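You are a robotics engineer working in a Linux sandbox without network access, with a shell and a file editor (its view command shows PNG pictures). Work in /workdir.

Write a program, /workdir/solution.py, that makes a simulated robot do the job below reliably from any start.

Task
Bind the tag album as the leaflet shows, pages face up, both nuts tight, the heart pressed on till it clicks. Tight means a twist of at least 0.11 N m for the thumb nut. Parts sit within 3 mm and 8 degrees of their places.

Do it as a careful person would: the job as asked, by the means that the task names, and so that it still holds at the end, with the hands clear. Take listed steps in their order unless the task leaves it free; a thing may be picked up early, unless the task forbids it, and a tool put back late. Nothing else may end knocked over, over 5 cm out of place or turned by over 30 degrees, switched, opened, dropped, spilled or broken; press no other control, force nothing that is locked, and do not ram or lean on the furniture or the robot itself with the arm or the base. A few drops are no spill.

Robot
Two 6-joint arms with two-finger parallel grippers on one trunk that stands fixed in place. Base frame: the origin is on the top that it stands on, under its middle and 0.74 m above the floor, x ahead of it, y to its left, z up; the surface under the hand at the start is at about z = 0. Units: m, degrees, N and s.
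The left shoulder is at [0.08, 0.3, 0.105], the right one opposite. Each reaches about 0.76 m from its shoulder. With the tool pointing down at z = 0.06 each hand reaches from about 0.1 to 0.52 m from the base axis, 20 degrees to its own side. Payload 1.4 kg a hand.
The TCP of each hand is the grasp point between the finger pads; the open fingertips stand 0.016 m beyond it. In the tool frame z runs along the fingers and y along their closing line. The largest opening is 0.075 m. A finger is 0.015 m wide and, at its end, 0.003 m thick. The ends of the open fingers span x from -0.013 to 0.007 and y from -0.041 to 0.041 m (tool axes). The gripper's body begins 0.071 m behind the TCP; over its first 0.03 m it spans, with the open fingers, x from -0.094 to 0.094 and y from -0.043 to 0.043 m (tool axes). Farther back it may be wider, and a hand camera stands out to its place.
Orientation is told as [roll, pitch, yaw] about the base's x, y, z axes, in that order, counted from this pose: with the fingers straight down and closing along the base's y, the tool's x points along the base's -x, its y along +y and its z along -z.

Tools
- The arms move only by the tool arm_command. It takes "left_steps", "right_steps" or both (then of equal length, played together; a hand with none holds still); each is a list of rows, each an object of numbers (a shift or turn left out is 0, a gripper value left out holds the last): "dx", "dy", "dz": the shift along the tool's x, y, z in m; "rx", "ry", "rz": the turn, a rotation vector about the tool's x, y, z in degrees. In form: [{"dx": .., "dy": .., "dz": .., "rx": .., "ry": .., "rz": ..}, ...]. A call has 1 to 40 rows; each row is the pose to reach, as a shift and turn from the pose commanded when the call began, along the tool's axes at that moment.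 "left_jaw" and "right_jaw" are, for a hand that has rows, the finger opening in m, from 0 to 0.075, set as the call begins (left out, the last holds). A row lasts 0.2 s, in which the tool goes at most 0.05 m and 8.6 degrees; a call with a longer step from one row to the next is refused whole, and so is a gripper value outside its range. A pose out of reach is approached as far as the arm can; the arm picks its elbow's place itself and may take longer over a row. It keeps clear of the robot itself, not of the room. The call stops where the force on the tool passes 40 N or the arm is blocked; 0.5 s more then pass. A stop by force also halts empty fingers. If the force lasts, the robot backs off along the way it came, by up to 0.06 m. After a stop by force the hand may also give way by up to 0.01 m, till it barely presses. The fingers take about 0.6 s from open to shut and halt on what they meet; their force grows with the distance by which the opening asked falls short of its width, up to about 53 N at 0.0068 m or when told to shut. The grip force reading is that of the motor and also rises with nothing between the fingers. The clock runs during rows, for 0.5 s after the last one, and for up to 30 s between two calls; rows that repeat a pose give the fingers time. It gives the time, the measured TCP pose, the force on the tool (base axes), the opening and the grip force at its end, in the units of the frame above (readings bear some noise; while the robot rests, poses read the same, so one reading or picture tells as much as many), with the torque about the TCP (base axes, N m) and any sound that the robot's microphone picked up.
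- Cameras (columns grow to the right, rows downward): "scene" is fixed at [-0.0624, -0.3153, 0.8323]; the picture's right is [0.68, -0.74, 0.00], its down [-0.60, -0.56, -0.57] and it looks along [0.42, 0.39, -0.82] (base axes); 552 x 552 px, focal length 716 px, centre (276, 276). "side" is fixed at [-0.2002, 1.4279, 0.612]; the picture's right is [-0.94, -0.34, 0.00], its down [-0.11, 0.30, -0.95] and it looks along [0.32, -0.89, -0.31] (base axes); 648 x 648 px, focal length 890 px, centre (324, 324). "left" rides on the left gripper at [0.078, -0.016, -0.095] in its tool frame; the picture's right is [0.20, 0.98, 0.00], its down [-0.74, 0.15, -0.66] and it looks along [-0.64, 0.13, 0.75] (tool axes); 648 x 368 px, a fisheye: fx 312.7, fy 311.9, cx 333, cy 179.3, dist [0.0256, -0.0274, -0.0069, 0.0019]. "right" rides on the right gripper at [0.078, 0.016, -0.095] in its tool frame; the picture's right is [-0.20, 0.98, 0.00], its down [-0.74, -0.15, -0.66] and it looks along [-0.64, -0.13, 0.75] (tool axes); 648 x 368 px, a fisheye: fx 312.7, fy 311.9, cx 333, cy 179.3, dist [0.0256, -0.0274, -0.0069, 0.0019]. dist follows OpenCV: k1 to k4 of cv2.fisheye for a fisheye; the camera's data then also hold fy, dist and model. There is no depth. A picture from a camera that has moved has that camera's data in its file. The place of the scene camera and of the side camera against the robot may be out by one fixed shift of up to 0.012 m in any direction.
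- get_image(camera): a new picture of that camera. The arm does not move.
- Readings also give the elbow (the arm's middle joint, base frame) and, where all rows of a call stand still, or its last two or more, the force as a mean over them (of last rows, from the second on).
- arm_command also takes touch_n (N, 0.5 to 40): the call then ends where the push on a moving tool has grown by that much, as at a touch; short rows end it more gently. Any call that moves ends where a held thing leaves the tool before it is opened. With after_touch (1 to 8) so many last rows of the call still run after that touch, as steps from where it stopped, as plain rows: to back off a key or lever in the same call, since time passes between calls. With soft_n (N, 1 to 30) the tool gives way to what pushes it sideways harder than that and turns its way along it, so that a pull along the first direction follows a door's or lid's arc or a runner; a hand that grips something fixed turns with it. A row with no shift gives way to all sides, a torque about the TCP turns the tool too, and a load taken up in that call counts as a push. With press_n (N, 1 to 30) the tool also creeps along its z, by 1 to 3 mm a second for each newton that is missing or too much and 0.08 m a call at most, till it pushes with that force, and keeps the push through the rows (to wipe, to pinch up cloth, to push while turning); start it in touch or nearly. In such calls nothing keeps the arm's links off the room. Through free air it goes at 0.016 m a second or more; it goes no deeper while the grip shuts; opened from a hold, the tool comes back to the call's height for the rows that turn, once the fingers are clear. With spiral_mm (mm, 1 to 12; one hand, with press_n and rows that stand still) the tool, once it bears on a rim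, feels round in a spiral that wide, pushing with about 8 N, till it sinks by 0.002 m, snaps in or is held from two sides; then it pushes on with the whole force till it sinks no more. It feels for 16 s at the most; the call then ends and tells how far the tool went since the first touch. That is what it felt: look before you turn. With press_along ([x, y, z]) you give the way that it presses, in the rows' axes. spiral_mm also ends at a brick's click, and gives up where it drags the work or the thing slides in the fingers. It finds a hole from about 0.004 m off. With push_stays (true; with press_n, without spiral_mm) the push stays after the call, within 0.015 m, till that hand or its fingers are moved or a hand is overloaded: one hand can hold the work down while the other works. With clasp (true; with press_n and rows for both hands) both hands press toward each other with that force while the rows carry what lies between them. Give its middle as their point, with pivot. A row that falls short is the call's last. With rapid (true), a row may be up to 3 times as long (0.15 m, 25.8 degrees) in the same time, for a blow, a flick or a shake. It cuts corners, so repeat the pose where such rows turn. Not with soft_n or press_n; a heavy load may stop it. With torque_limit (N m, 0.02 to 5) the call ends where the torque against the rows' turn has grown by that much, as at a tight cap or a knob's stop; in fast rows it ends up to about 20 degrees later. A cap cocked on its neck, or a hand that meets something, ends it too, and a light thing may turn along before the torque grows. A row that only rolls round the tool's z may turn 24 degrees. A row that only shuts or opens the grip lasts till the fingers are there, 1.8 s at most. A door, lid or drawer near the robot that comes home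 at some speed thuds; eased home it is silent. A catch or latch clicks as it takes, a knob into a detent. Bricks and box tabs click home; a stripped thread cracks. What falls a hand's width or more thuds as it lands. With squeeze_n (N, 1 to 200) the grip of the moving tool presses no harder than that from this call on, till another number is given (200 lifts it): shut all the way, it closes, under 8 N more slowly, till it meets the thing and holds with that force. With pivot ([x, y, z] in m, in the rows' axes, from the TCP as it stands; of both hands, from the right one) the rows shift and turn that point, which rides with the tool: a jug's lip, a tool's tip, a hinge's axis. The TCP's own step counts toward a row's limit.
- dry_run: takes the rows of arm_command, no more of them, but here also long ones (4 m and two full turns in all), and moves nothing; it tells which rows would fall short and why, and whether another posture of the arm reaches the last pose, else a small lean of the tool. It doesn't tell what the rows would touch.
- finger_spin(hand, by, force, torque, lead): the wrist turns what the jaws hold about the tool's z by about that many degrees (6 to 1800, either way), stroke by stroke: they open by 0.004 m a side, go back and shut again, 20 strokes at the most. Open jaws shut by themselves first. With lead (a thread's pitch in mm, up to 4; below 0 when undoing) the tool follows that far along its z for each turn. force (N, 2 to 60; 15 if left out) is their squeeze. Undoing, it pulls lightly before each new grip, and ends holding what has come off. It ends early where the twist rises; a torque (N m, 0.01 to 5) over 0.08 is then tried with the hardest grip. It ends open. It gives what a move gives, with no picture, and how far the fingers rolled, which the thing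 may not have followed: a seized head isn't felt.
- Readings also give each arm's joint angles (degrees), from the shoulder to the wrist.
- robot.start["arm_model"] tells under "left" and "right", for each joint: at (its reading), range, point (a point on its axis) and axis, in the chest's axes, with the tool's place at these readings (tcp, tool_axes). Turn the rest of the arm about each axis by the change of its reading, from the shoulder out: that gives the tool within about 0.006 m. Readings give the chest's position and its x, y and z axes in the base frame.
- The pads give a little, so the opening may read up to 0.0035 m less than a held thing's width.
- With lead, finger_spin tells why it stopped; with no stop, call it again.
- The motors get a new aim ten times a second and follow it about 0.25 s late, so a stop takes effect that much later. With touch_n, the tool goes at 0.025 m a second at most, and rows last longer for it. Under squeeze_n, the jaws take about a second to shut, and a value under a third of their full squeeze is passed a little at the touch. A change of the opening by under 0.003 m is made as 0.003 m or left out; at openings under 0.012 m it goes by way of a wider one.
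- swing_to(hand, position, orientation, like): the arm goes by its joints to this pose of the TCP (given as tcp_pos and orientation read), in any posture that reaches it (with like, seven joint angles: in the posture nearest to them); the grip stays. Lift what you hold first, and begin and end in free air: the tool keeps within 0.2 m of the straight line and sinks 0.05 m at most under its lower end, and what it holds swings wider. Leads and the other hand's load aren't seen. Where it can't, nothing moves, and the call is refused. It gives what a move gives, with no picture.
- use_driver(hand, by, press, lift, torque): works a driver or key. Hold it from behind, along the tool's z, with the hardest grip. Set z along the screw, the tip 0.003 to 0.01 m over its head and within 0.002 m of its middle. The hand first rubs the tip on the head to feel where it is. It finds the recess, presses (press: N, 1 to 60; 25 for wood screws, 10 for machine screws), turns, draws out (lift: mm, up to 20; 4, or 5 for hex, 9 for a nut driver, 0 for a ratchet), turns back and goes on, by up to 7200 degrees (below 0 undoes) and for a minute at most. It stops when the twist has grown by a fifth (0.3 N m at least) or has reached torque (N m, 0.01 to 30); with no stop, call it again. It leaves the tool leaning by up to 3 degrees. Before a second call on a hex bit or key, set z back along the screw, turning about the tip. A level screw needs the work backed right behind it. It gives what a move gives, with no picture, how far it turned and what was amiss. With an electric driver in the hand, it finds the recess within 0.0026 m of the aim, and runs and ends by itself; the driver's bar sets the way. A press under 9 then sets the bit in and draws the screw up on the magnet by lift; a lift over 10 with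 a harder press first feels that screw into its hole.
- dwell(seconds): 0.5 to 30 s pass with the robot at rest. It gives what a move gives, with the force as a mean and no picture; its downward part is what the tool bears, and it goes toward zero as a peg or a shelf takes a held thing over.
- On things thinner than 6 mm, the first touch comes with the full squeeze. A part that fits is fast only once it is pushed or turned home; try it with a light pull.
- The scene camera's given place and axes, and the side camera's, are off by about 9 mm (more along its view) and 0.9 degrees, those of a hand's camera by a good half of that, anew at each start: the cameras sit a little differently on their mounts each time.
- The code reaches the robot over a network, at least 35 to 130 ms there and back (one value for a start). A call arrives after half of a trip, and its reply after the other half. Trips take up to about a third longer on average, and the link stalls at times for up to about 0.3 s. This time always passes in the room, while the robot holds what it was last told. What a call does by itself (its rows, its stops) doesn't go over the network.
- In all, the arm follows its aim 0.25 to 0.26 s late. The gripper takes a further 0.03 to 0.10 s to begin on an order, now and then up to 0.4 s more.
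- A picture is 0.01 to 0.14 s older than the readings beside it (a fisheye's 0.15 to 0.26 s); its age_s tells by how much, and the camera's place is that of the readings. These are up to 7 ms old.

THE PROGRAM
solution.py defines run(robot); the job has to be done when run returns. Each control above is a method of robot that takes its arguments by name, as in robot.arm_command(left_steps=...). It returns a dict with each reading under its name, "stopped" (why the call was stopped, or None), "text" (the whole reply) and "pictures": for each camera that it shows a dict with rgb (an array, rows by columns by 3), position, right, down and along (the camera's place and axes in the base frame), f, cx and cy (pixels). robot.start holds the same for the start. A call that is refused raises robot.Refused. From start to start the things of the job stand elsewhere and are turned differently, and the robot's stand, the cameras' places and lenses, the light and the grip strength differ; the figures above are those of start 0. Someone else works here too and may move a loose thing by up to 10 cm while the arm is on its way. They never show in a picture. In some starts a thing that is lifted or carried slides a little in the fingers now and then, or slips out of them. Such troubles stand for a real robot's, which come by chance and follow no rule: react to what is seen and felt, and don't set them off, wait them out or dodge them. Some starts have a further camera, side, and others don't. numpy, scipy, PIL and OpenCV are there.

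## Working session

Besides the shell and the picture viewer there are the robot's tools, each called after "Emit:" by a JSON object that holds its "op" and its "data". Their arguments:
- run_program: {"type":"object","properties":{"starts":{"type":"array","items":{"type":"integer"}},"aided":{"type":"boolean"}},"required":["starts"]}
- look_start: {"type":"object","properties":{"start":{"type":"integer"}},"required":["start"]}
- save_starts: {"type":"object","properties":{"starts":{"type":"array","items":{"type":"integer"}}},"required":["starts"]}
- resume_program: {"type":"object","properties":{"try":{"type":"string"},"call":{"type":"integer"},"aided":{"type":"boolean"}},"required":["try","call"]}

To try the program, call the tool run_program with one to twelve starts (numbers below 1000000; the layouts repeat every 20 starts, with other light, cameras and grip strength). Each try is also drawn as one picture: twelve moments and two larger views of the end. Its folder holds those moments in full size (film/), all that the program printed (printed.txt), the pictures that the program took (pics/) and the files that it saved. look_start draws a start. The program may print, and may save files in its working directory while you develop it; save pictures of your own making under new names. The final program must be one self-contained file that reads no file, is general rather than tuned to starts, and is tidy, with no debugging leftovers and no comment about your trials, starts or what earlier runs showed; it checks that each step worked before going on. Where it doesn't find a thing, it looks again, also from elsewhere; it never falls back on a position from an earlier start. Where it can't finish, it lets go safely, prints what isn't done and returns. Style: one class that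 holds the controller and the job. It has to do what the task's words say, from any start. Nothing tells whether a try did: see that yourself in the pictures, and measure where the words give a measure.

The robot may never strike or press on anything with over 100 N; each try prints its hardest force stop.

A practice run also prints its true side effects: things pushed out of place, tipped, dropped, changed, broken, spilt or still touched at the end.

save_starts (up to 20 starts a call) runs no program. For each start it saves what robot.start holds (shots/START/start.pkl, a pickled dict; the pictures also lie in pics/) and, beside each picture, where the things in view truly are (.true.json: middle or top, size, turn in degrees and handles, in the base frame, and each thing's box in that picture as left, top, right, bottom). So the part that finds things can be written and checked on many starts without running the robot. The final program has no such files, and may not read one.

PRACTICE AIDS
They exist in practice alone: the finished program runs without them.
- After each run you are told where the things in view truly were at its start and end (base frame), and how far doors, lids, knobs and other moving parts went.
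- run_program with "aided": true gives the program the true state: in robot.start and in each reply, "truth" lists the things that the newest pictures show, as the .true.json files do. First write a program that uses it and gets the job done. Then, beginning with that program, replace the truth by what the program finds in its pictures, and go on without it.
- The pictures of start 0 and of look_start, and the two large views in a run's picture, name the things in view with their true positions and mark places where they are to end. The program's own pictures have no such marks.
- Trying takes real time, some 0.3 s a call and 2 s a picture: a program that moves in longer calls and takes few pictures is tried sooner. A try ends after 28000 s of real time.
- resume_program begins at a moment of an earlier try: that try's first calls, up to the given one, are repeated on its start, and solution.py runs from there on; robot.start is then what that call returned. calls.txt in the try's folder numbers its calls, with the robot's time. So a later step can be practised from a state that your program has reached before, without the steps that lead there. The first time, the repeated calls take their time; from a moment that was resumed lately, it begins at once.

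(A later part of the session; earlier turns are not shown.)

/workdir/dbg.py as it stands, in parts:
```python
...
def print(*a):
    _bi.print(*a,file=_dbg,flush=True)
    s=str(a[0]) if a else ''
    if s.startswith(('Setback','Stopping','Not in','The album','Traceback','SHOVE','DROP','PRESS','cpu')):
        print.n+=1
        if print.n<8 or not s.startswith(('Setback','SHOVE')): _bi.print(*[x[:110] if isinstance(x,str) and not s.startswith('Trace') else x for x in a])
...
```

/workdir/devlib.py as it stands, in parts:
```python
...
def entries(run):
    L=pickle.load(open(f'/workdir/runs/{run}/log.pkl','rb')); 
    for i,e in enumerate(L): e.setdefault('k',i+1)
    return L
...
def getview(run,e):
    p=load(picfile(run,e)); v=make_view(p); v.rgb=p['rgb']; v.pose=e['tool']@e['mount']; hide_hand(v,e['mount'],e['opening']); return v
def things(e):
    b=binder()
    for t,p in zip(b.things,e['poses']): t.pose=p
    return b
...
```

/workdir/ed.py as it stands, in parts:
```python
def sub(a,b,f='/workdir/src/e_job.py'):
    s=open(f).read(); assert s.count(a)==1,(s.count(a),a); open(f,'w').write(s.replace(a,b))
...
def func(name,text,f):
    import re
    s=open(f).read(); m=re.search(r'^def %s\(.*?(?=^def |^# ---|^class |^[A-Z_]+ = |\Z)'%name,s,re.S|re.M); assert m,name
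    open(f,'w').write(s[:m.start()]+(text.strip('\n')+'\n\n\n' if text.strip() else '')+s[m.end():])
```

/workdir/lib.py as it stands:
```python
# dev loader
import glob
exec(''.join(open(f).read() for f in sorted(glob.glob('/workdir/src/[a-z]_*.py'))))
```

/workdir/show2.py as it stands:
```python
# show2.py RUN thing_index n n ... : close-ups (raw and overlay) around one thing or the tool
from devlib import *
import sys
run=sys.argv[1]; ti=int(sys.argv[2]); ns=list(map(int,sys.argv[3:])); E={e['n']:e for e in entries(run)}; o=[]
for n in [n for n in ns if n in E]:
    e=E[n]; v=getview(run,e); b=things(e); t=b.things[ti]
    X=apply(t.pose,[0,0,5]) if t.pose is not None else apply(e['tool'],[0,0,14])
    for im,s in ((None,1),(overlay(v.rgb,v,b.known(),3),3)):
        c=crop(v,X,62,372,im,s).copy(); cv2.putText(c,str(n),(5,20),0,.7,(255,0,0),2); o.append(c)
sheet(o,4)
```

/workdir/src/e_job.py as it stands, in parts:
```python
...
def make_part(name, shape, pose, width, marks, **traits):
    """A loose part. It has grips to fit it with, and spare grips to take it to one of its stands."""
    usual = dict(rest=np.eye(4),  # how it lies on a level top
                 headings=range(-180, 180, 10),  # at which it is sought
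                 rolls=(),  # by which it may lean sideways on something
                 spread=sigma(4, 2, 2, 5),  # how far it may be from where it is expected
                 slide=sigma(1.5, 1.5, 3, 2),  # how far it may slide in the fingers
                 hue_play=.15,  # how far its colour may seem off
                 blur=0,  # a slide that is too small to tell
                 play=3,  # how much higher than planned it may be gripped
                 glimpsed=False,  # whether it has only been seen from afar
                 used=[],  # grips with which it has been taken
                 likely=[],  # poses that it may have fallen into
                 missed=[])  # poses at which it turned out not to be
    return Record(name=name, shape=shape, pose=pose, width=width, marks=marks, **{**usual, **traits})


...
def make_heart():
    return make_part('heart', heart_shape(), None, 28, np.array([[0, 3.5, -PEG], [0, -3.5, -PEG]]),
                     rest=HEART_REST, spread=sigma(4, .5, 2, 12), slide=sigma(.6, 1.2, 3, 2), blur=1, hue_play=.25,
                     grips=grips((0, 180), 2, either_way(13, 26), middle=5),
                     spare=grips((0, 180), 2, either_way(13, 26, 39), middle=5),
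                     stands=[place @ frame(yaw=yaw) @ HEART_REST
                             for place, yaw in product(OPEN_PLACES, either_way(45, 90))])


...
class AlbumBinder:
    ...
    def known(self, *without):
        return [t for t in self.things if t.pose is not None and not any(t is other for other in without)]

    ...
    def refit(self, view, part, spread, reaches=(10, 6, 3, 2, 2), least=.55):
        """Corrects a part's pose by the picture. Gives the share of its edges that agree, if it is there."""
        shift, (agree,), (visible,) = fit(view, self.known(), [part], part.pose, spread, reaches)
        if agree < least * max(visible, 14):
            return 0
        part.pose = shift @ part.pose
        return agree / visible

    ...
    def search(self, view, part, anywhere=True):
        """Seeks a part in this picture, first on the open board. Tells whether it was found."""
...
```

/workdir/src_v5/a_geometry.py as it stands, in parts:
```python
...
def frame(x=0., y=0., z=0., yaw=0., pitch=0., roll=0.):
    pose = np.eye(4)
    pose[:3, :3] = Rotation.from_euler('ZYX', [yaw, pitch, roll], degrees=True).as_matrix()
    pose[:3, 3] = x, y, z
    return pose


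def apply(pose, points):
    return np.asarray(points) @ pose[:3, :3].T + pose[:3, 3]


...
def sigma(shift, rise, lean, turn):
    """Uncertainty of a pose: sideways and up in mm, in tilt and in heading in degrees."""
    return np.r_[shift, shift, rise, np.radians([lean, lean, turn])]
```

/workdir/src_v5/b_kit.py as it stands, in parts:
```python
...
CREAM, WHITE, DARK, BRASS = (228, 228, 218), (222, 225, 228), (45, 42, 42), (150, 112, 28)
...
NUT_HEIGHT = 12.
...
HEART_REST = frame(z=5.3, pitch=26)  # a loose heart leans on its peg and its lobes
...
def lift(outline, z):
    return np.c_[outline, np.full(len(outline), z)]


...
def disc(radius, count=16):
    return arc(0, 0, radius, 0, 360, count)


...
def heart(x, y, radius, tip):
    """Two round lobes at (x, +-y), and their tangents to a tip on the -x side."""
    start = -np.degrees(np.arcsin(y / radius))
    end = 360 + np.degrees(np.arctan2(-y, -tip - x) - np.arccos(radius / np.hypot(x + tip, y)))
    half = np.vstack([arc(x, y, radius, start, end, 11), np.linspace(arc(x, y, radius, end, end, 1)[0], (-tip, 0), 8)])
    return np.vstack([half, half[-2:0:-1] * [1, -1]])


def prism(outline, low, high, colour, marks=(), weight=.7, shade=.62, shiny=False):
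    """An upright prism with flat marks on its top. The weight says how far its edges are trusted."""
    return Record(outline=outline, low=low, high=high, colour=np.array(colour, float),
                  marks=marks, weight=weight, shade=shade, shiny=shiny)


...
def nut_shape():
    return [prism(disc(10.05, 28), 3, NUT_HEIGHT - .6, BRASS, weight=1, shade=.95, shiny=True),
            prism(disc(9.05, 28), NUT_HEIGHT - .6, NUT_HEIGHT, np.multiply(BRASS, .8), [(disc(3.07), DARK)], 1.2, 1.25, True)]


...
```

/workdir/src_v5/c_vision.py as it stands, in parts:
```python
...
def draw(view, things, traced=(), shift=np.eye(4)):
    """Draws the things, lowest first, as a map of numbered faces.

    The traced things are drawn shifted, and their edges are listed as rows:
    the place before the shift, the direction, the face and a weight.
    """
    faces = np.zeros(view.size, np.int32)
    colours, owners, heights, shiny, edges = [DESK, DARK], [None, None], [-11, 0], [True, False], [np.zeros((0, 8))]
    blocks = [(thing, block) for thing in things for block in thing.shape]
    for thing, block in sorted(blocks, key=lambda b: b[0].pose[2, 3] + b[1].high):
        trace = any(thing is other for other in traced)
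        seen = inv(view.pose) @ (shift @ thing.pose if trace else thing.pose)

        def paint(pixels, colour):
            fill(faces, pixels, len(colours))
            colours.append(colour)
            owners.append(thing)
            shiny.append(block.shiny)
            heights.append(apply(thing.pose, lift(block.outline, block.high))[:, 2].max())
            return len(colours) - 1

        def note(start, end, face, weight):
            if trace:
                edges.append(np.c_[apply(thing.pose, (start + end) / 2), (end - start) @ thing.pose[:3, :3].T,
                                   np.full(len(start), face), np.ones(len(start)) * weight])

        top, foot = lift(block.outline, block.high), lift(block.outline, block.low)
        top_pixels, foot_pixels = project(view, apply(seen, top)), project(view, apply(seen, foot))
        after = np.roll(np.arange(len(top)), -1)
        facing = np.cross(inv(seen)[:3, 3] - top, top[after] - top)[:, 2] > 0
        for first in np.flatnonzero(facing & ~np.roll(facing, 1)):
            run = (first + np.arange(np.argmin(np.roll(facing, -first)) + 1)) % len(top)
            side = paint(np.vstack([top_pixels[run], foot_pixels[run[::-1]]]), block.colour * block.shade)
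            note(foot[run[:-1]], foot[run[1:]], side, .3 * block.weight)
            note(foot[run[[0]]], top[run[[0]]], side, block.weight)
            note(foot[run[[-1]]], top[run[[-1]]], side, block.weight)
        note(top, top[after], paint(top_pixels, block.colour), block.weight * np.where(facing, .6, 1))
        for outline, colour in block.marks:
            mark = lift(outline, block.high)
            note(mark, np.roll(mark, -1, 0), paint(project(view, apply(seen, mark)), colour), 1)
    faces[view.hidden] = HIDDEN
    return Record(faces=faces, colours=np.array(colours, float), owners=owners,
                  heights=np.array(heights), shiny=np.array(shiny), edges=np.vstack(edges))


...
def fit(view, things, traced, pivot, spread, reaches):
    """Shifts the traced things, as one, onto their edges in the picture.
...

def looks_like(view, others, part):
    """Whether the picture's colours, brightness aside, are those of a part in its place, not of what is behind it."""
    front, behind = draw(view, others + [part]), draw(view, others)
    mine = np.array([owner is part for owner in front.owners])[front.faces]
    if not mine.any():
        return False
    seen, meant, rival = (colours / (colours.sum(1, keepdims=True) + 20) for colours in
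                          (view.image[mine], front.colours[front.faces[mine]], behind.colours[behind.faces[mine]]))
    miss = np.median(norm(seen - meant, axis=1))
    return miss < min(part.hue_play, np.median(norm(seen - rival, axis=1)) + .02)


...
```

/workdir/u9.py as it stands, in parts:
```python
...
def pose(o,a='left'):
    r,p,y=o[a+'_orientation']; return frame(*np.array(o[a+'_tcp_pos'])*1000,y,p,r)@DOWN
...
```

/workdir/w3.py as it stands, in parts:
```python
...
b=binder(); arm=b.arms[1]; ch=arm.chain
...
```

View /workdir/v/b.png

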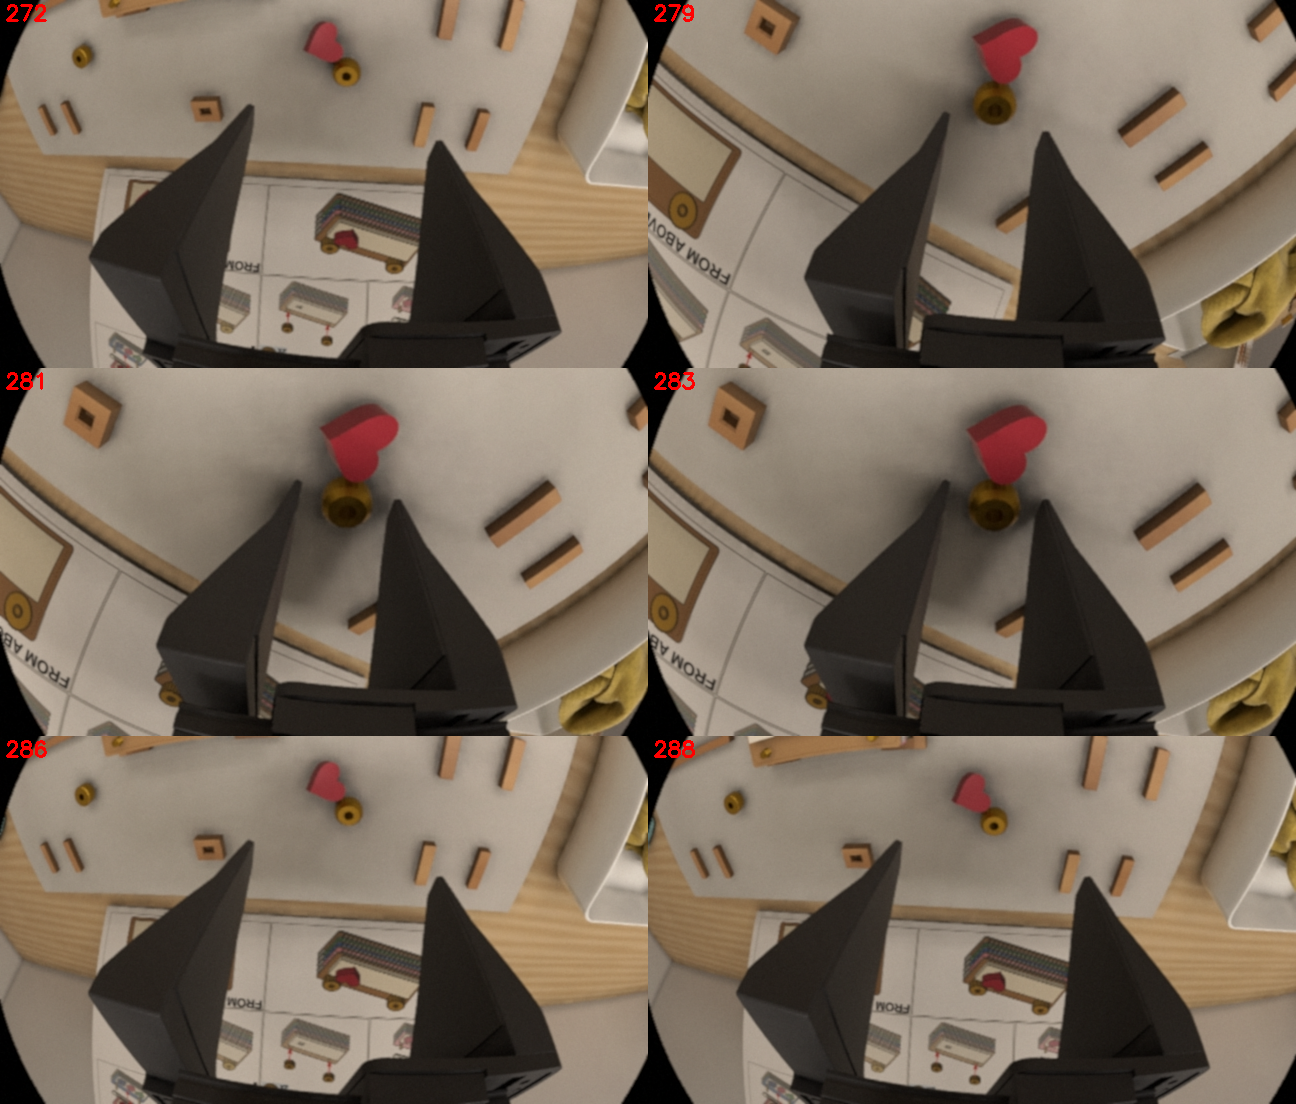

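View /workdir/v/a.png

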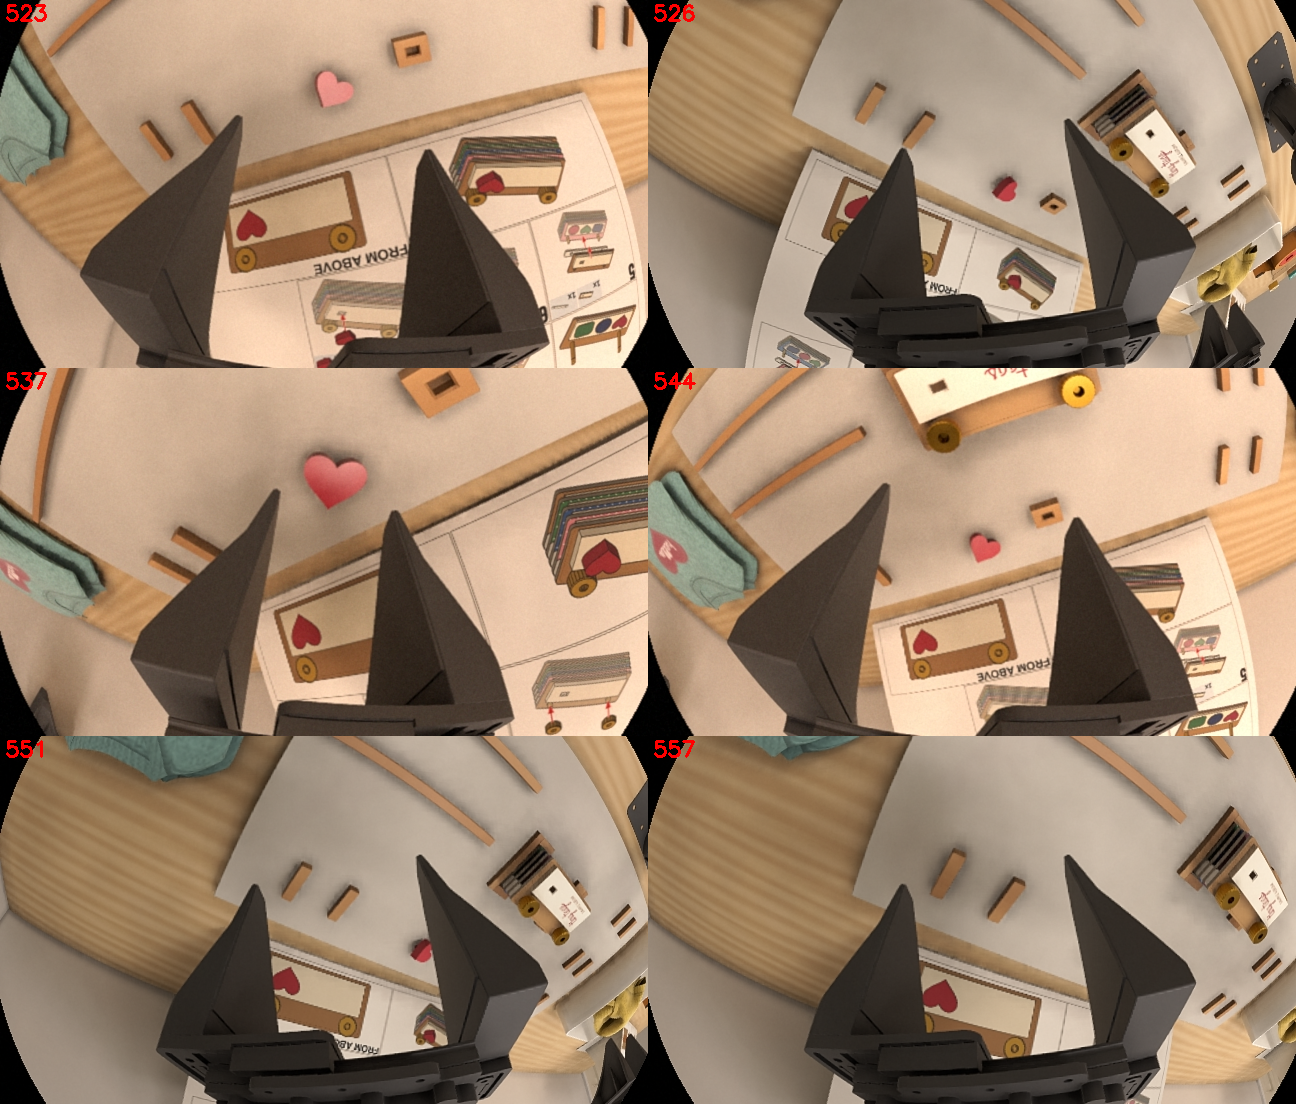

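```bash
cd /workdir; cat ts.py; cat mkset.py evs.py | head -70; python show2.py 044_start21 13 279 281 283 308 266 263 2>&1 | tail -1
```

```text
# ts.py RUN part_index n n ...: offline search
from devlib import *
import sys,time,pickle
run=sys.argv[1]; h=int(sys.argv[2]); E={e['n']:e for e in entries(run)}
for n in map(int,sys.argv[3:]):
    e=E[n]; v=getview(run,e); b=things(e); t=b.things[h]; t.pose=None; t0=time.time()
    r=b.search(v,t); P=t.pose
    print(n,r,None if P is None else (P[:3,3].round(1),Rotation.from_matrix((P@inv(t.rest))[:3,:3]).as_euler('ZYX',degrees=True).round(1),round(b.see(v,t),2)),'%.1fs'%(time.time()-t0))
# builds a test set of searches with truth
from devlib import *
import re,os,pickle
S=[]
for d in sorted(glob.glob('runs/0[3-9]*')):
    run=d.split('/')[-1]
    if int(run[:3])<32 or not os.path.exists(d+'/calls.pkl') or not os.path.exists(d+'/log.pkl'): continue
    C={n:(k,kw,o) for n,k,kw,o in pickle.load(open(d+'/calls.pkl','rb'))}
    B=None
    for n in sorted(C):
        for t in C[n][2].get('truth') or []:
            if 'board' in t['name']: B=np.array(t['centre'][:2])*1000
    if B is None: continue
    E={e['n']:e for e in entries(run)}; cur=None; order=[5,9,6,10,7,11,8,12,13,14,15]; k=-1
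    for l in open(d+'/debug.txt' if os.path.exists(d+'/debug.txt') else d+'/printed.txt'):
        if l.startswith('== '): k+=1
        m=re.match(r'  search (\d+) (.*?) (None|\(array)',l)
        if not m or k<0: continue
        n=int(m[1]); h=order[k]
        if n not in E or len(E[n]['poses'])!=16: continue
        e=E[n]; word={'spine strip':'strip','front cover':'front','thumb nut':'nut','heart':'heart'}.get(m[2],'page')
        if word!=['strip']*4+['page']*3+['front','nut','nut','heart'] [0:0] and False: continue
        kinds=['strip']*4+['page']*3+['front','nut','nut','heart']
        if kinds[h-5]!=word: continue
        others=[apply(p,[0,0,3]) for i,p in enumerate(e['poses']) if i>=5 and i!=h and p is not None and kinds[i-5]==word]
        T=[t for t in C[n][2].get('truth') or [] if word in t['name']]
        T=[(np.array(t['centre'])*1000-np.r_[B,10.5],t) for t in T]
        T=[(c,t) for c,t in T if all(norm(c-o)>6 for o in others)]
        S.append(dict(run=run,n=n,h=h,truth=T[0] if len(T)==1 else None,word=word))
t=(np.array([11,-56,5.5]),dict(turn=76,tilt=30))
S+=[dict(run='040_start26',n=n,h=8,truth=t,word='strip') for n in (296,299,302,305,309,324,327,329,331)]
t=(np.array([132,-53,7.5]),dict(turn=-125,tilt=26))
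S+=[dict(run='040_start28',n=n,h=15,truth=t,word='heart') for n in (10,543,570,597,600,602,604)]
pickle.dump(S,open('set.pkl','wb'))
import collections; print(collections.Counter((s['word'],s['truth'] is not None) for s in S))
print([s['truth'][1] for s in S if s['truth']][0])
# evs.py [word]: offline search over the test set
from devlib import *
import sys,time,collections
from multiprocessing import Pool
cv2.setNumThreads(1)
S=[s for s in pickle.load(open('set.pkl','rb')) if (len(sys.argv)<2 or s['word'] in sys.argv[1:]) and not (s['run']=='037_start9' and s['n']>345)]
def one(s):
    e={e['n']:e for e in entries(s['run'])}[s['n']]
    try: v=getview(s['run'],e)
    except Exception: return None
    b=things(e); t=b.things[s['h']]; t.pose=None; t0=time.process_time()
    r=b.search(v,t); dt=time.process_time()-t0
    if s['truth'] is None: return ('none-ok' if not r else 'phantom?',dt,t.pose)
    c=s['truth'][0]
    if r: return ('ok' if norm((apply(t.pose,[0,0,3])-c)[:2])<5 and abs(apply(t.pose,[0,0,3])[2]-c[2])<7 else 'WRONG',dt,t.pose)
    px=project(v,apply(inv(v.pose),np.array([c])))
    return ('hidden' if pick(v.hidden,px,True)[0] else 'MISS',dt,None)
with Pool(2) as p: R=p.map(one,S,1)
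cnt=collections.Counter()
for s,r in zip(S,R):
    if r is None: continue
    cnt[s['word'],r[0]]+=1
    tt=None if s['truth'] is None else min(s['truth'][1]['tilt'],180-s['truth'][1]['tilt'])
    if r[0] in('WRONG','MISS','phantom?'): print(s['run'],s['n'],s['h'],r[0],None if s['truth'] is None else (s['truth'][0].round(),s['truth'][1].get('tilt')),'' if r[2] is None else (r[2][:3,3].round(),round(heading(r[2])),round(tilt(r[2]))))
print(sorted(cnt.items())); print('cpu mean %.1f max %.1f'%(np.mean([r[1] for r in R if r]),max(r[1] for r in R if r)))
```

View /workdir/v/a.png

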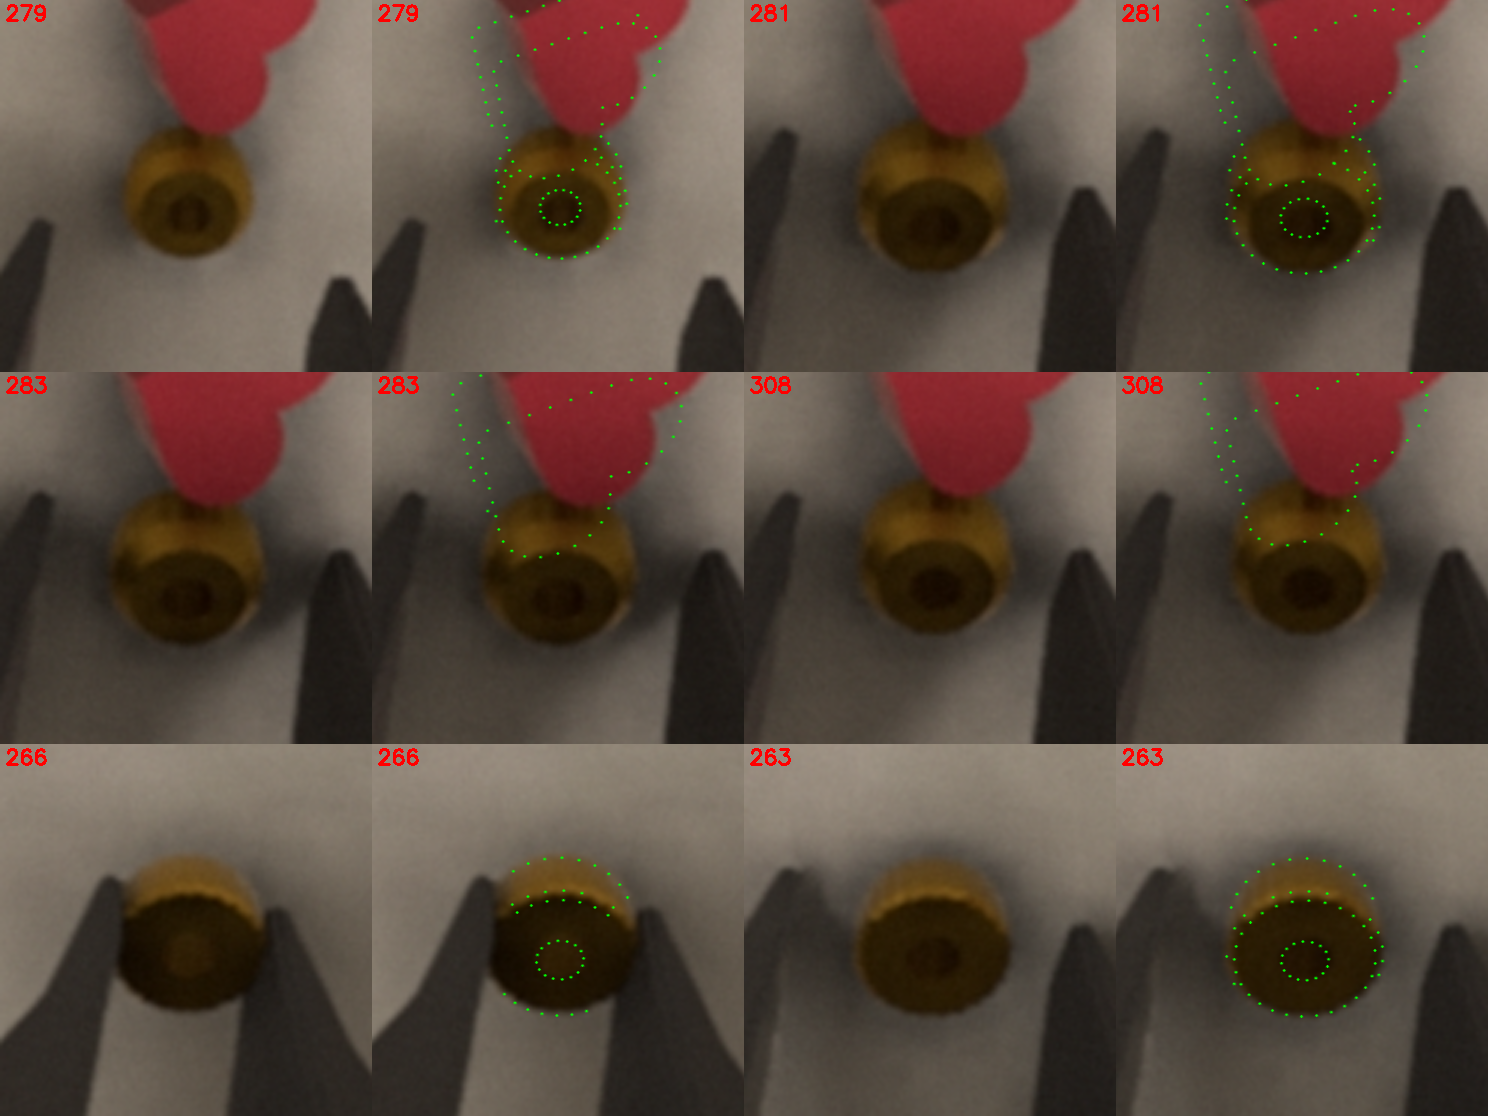

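```bash
cd /workdir; cat > w5.py <<'E'
from devlib import *
run='044_start22'; E={e['n']:e for e in entries(run)}
P=frame(105.1,-64.6,0,128)@HEART_REST
def stats(view,others,part):
    front, behind = draw(view, others + [part]), draw(view, others)
    mine = np.array([owner is part for owner in front.owners])[front.faces]
    if not mine.any(): return None
    seen, meant, rival = (c / (c.sum(1, keepdims=True) + 20) for c in (view.image[mine], front.colours[front.faces[mine]], behind.colours[behind.faces[mine]]))
    return np.median(norm(seen - meant, axis=1)).round(2), np.median(norm(seen - rival, axis=1)).round(2), np.median(view.image[mine],0).round()
for n,e in E.items():
    if n>520 and n<580 and e['ok']:
        v=getview(run,e); b=things(e); t=b.heart; t.pose=P
        s=b.refit(v,t,t.spread); print(n,e['arm'],round(s,2),stats(v,b.known(t),t))
E
python w5.py
```

```text
523 left 0.86 (np.float64(0.22), np.float64(0.07), array([172., 127., 135.], dtype=float32))
526 right 0.98 (np.float64(0.06), np.float64(0.24), array([153.,  64.,  73.], dtype=float32))
537 left 0.88 (np.float64(0.17), np.float64(0.13), array([154.,  90.,  97.], dtype=float32))
540 left 0.87 (np.float64(0.22), np.float64(0.08), array([165., 121., 128.], dtype=float32))
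542 left 0.89 (np.float64(0.2), np.float64(0.1), array([160., 108., 115.], dtype=float32))
544 left 0.94 (np.float64(0.13), np.float64(0.17), array([156.,  78.,  85.], dtype=float32))
546 left 0.87 (np.float64(0.22), np.float64(0.07), array([172., 127., 135.], dtype=float32))
549 right 0 None
551 right 0.97 (np.float64(0.06), np.float64(0.24), array([121.,  58.,  62.], dtype=float32))
554 left 0.87 (np.float64(0.22), np.float64(0.08), array([173., 127., 135.], dtype=float32))
557 right 0 None
559 right 0.93 (np.float64(0.06), np.float64(0.23), array([128.,  60.,  65.], dtype=float32))
562 left 0.85 (np.float64(0.22), np.float64(0.08), array([165., 122., 130.], dtype=float32))
565 right 0 None
567 right 0.99 (np.float64(0.06), np.float64(0.23), array([142.,  65.,  74.], dtype=float32))
570 left 0.88 (np.float64(0.22), np.float64(0.08), array([174., 127., 136.], dtype=float32))
573 right 0 None
575 right 0.94 (np.float64(0.06), np.float64(0.23), array([115.,  57.,  57.], dtype=float32))
578 left 0.85 (np.float64(0.22), np.float64(0.08), array([172., 127., 136.], dtype=float32))
```

```bash
cd /workdir; python - <<'E'
from ed import *
V='/workdir/src/c_vision.py'; K='/workdir/src/b_kit.py'
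sub("""    blocks = [(thing, block) for thing in things for block in thing.shape]
    for thing, block in sorted(blocks, key=lambda b: b[0].pose[2, 3] + b[1].high):
        trace = any(thing is other for other in traced)
        seen = inv(view.pose) @ (shift @ thing.pose if trace else thing.pose)
""","""    blocks = []
    for thing in things:
        trace = any(thing is other for other in traced)
        seen = inv(view.pose) @ (shift @ thing.pose if trace else thing.pose)
        eye = inv(seen)[:3, 3]
        for block in thing.shape:
            near, far, side = (block.high, block.low, 1) if eye[2] > 0 else (block.low, block.high, -1)
            blocks.append((thing.pose[2, 3] + side * near, thing, trace, seen, eye, block, near, far))
    for _, thing, trace, seen, eye, block, near, far in sorted(blocks, key=lambda entry: entry[0]):
        top, foot = lift(block.outline, near), lift(block.outline, far)
""",V)
sub("""            heights.append(apply(thing.pose, lift(block.outline, block.high))[:, 2].max())
""","""            heights.append(apply(thing.pose, [top, foot])[..., 2].max())
""",V)
sub("""        top, foot = lift(block.outline, block.high), lift(block.outline, block.low)
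""","",V)
sub("np.cross(inv(seen)[:3, 3] - top,","np.cross(eye - top,",V)
sub("mark = lift(outline, block.high)","mark = lift(outline, near)",V)
sub("""def looks_like(view, others, part):
    \"\"\"Whether the picture's colours, brightness aside, are those of a part in its place, not of what is behind it.\"\"\"""","""def looks_like(view, others, part):
    \"\"\"Whether the picture's colours, brightness and glare aside, are those of a part, not of what is behind it.\"\"\"""",V)
sub("""    miss = np.median(norm(seen - meant, axis=1))
    return miss < min(part.hue_play, np.median(norm(seen - rival, axis=1)) + .02)
""","""    miss = min(np.median(norm(seen - meant - pale * (.32 - meant), axis=1)) for pale in np.linspace(0, part.glare, 4))
    return miss < min(.15, np.median(norm(seen - rival, axis=1)) + .02)
""",V)
sub("                 hue_play=.15,  # how far its colour may seem off\n","                 glare=0,  # how much of its colour it may lose where it shines\n")
sub("blur=1, hue_play=.25,","blur=1, glare=.75,")
E
cat > w6.py <<'E'
from devlib import *
run='044_start21'; E={e['n']:e for e in entries(run)}
def shape(r,h,mid):
    hole=[(disc(3.07),DARK)]
    S=[prism(disc(r,28),0,h if not mid else .8,np.multiply(BRASS,.8),hole,1.2,1.25,True)]
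    return S+nut_shape()[-2:]
FL=frame(z=12,pitch=180)
for n in (279,281,283,308,350,272,288):
    e=E[n]; v=getview(run,e); b=things(e); t=b.nuts[0]; b.heart.pose=frame(34,92,0,108)@HEART_REST; b.refit(v,b.heart,b.heart.spread); out=[]
    for r in (6.4,6.8,7.2,7.6,8.):
        t.shape=shape(r,3,0); t.pose=frame(55.4,111.5)@FL
        out.append('%.2f'%b.refit(v,t,sigma(2,.02,.02,.01),least=.1))
    print(n,out,t.pose[:3,3],end=' up ')
    t.shape=nut_shape()[-2:]; t.pose=frame(55.4,111.5); print('%.2f'%b.refit(v,t,sigma(2,.02,.02,.01),least=.1))
E
python w6.py
```

```text
279 ['0.44', '0.56', '0.73', '0.93', '0.95'] [ 55.76 111.78  12.  ] up 0.92
281 ['0.68', '0.52', '0.80', '0.83', '0.77'] [ 55.65 111.51  12.  ] up 0.71
283 ['0.55', '0.64', '0.68', '0.73', '0.63'] [ 55.78 111.3   12.  ] up 0.67
308 ['0.66', '0.50', '0.73', '0.80', '0.76'] [ 55.7 111.6  12. ] up 0.74
350 ['0.70', '0.71', '0.81', '0.80', '0.77'] [ 56.08 111.68  12.  ] up 0.70
272 ['0.96', '0.97', '0.98', '0.98', '0.91'] [ 55.66 111.46  12.  ] up 0.79
288 ['0.98', '0.98', '0.99', '0.97', '0.92'] [ 55.8  111.35  12.  ] up 0.87
```

```bash
cd /workdir; python - <<'E'
from ed import *
K='/workdir/src/b_kit.py'
func('nut_shape','''
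def nut_shape():
    """A collar, the knurled wheel, and its flat top."""
    face, bore = np.multiply(BRASS, .8), [(disc(3.07), DARK)]
    return [prism(disc(7.5, 28), 0, .6, face, bore, 1.2, 1.25, True),
            prism(disc(10.05, 28), 3, NUT_HEIGHT - .6, BRASS, weight=1, shade=.95, shiny=True),
            prism(disc(9.05, 28), NUT_HEIGHT - .6, NUT_HEIGHT, face, bore, 1.2, 1.25, True)]
''',K)
E
cat > w7.py <<'E'
from devlib import *
import re
FL=frame(z=12,pitch=180)
def both(run,e,xy,h):
    v=getview(run,e); b=things(e); t=b.things[h]; out=[]
    if run=='044_start21' and e['n']>268: b.heart.pose=frame(34,92,0,108)@HEART_REST; b.refit(v,b.heart,b.heart.spread)
    for R in (np.eye(4),FL):
        t.pose=frame(*xy)@R
        sh,(a,),(vis,)=fit(v,b.known(),[t],t.pose,sigma(3,.02,.02,.01),(10,6,3,2,2)); out+=[a,a/max(vis,1e-9)]
    return '%s %d d%.0f up %.0f %.2f | flip %.0f %.2f'%(run[4:],e['n'],norm(v.pose[:3,3]-[*xy,6]),*out)
run='044_start21'; E={e['n']:e for e in entries(run)}
for n in (279,281,283,306,308,348,350,270,272,288,295): print('F',both(run,E[n],(55.6,111.5),13))
for d in sorted(glob.glob('runs/044*')):
    run=d[5:]; E={e['n']:e for e in entries(run)}
    m=re.search(r'search (\d+) thumb nut \(.*\nTAKE (\d+) thumb',open(d+'/debug.txt').read())
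    n=int(m[2])
    for k in (int(m[1]),n+2,n+4):
        if k in E and E[k]['held'] is None: print('U',both(run,E[k],E[n+2]['poses'][13][:2,3],13))
E
python w7.py
```

```text
F start21 279 d147 up 11 0.96 | flip 22 0.91
F start21 281 d126 up 7 0.66 | flip 23 0.84
F start21 283 d124 up 4 0.33 | flip 20 0.80
F start21 306 d146 up 12 0.88 | flip 22 0.93
F start21 308 d125 up 7 0.42 | flip 24 0.82
F start21 348 d146 up 10 0.88 | flip 30 0.93
F start21 350 d125 up 8 0.66 | flip 26 0.82
F start21 270 d220 up 21 0.97 | flip 17 0.97
F start21 272 d226 up 16 0.84 | flip 17 0.98
F start21 288 d231 up 19 0.77 | flip 18 0.94
F start21 295 d162 up 12 0.88 | flip 27 0.91
U start21 250 d227 up 21 0.85 | flip 15 0.71
U start21 257 d145 up 13 0.79 | flip 14 0.88
U start21 259 d123 up 12 0.74 | flip 16 0.75
U start22 249 d227 up 15 0.80 | flip 14 0.81
U start22 256 d145 up 17 0.87 | flip 14 0.82
U start22 258 d125 up 11 0.77 | flip 15 0.79
U start24 328 d236 up 18 0.86 | flip 15 0.82
U start24 335 d155 up 15 0.90 | flip 14 0.86
U start24 337 d133 up 11 0.68 | flip 11 0.68
U start27 285 d326 up 15 0.95 | flip 12 0.90
U start27 298 d156 up 21 0.93 | flip 12 0.52
U start27 300 d139 up 21 0.93 | flip 15 0.60Traceback (most recent call last):
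  File "/workdir/w7.py", line 18, in <module>
    if k in E and E[k]['held'] is None: print('U',both(run,E[k],E[n+2]['poses'][13][:2,3],13))
                                                                ~^^^^^
KeyError: 395
```

```bash
cd /workdir; grep -n "\.rest\b\|rest=\|shape\[-1\]\|glimpsed\|lay_by\|self.release\|missed" src/*.py dbg.py | cut -c1-190
```

```text
src/c_vision.py:315:    pixels = flatten(view, area, rest[2, 3] + shape[-1].high - 2)
src/e_job.py:59:    usual = dict(rest=np.eye(4),  # how it lies on a level top
src/e_job.py:67:                 glimpsed=False,  # whether it has only been seen from afar
src/e_job.py:70:                 missed=[])  # poses at which it turned out not to be
src/e_job.py:106:                     rest=HEART_REST, spread=sigma(4, .5, 2, 12), slide=sigma(.6, 1.2, 3, 2), blur=1, glare=.75,
src/e_job.py:149:    return plan @ frame(z=z, pitch=-np.degrees(np.arctan(x)), roll=np.degrees(np.arctan(y))) @ part.rest
src/e_job.py:408:        leaning = tilt(part.pose @ inv(part.rest)) > 8
src/e_job.py:412:        ground_plan = part.pose @ inv(part.rest)
src/e_job.py:415:                part.pose = frame(*ground_plan[:2, 3], level, heading(ground_plan)) @ part.rest
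src/e_job.py:465:        for pose in spot(view, part.shape, part.rest, part.headings, others, overhead(-15, 0, 342, 620, 1.5), by_edges):
src/e_job.py:466:            plan = pose @ inv(part.rest)
src/e_job.py:468:                x, y, _ = plan[:3, 3] + (camera - plan[:3, 3]) * level / (camera[2] - part.shape[-1].high)
src/e_job.py:471:                if abs(lying[2, 3] - part.rest[2, 3] - level) < 4.5:
src/e_job.py:473:                if level == 0 and tilt(lying @ inv(part.rest)) > 2:
src/e_job.py:491:        share -= .02 * np.clip(-np.percentile(room, 8), 0, 4) + .04 * (tilt(part.pose @ inv(part.rest)) > 12)
src/e_job.py:492:        return share * .8 ** sum(norm(gap(pose, part.pose)[:3]) < 3 for pose in part.missed)
src/e_job.py:502:        part.glimpsed = True
src/e_job.py:525:                part.glimpsed = False
src/e_job.py:527:        part.missed = [*part.missed, found]
src/e_job.py:549:                if height(apply(stand, patch)).max() < (stand @ inv(part.rest))[2, 3] + .5]
src/e_job.py:615:                part.missed = [*part.missed, part.pose]
src/e_job.py:625:            part.glimpsed = True
src/e_job.py:651:    def lay_by(self, arm, stand):
src/e_job.py:657:        self.release(arm, stand, arm.held.spread)
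src/e_job.py:692:                    self.lay_by(detour.arm, stand)
src/e_job.py:696:                part.missed, part.glimpsed = [*part.missed, part.pose], True
src/e_job.py:849:            self.release(arm, goal, GUIDED)
src/e_job.py:898:            self.release(arm, goal, GUIDED)
src/e_job.py:911:                self.release(arm, arm.engaged, GUIDED)
src/e_job.py:914:                self.lay_by(arm, (stands + [arm.source])[0])
src/e_job.py:924:                if part.pose is None or part.glimpsed:
dbg.py:69:    def lay_by(self,arm,stand):
dbg.py:70:        print('LAYBY',self.robot.n,arm.held.name,stand[:3,3],heading(stand)); super().lay_by(arm,stand)
dbg.py:74:        r=super().search(view,part,*a); print('  search',self.robot.n,part.name,(part.pose[:3,3],round(heading(part.pose)),round(tilt(part.pose@inv(part.rest)))) if r else None)
```

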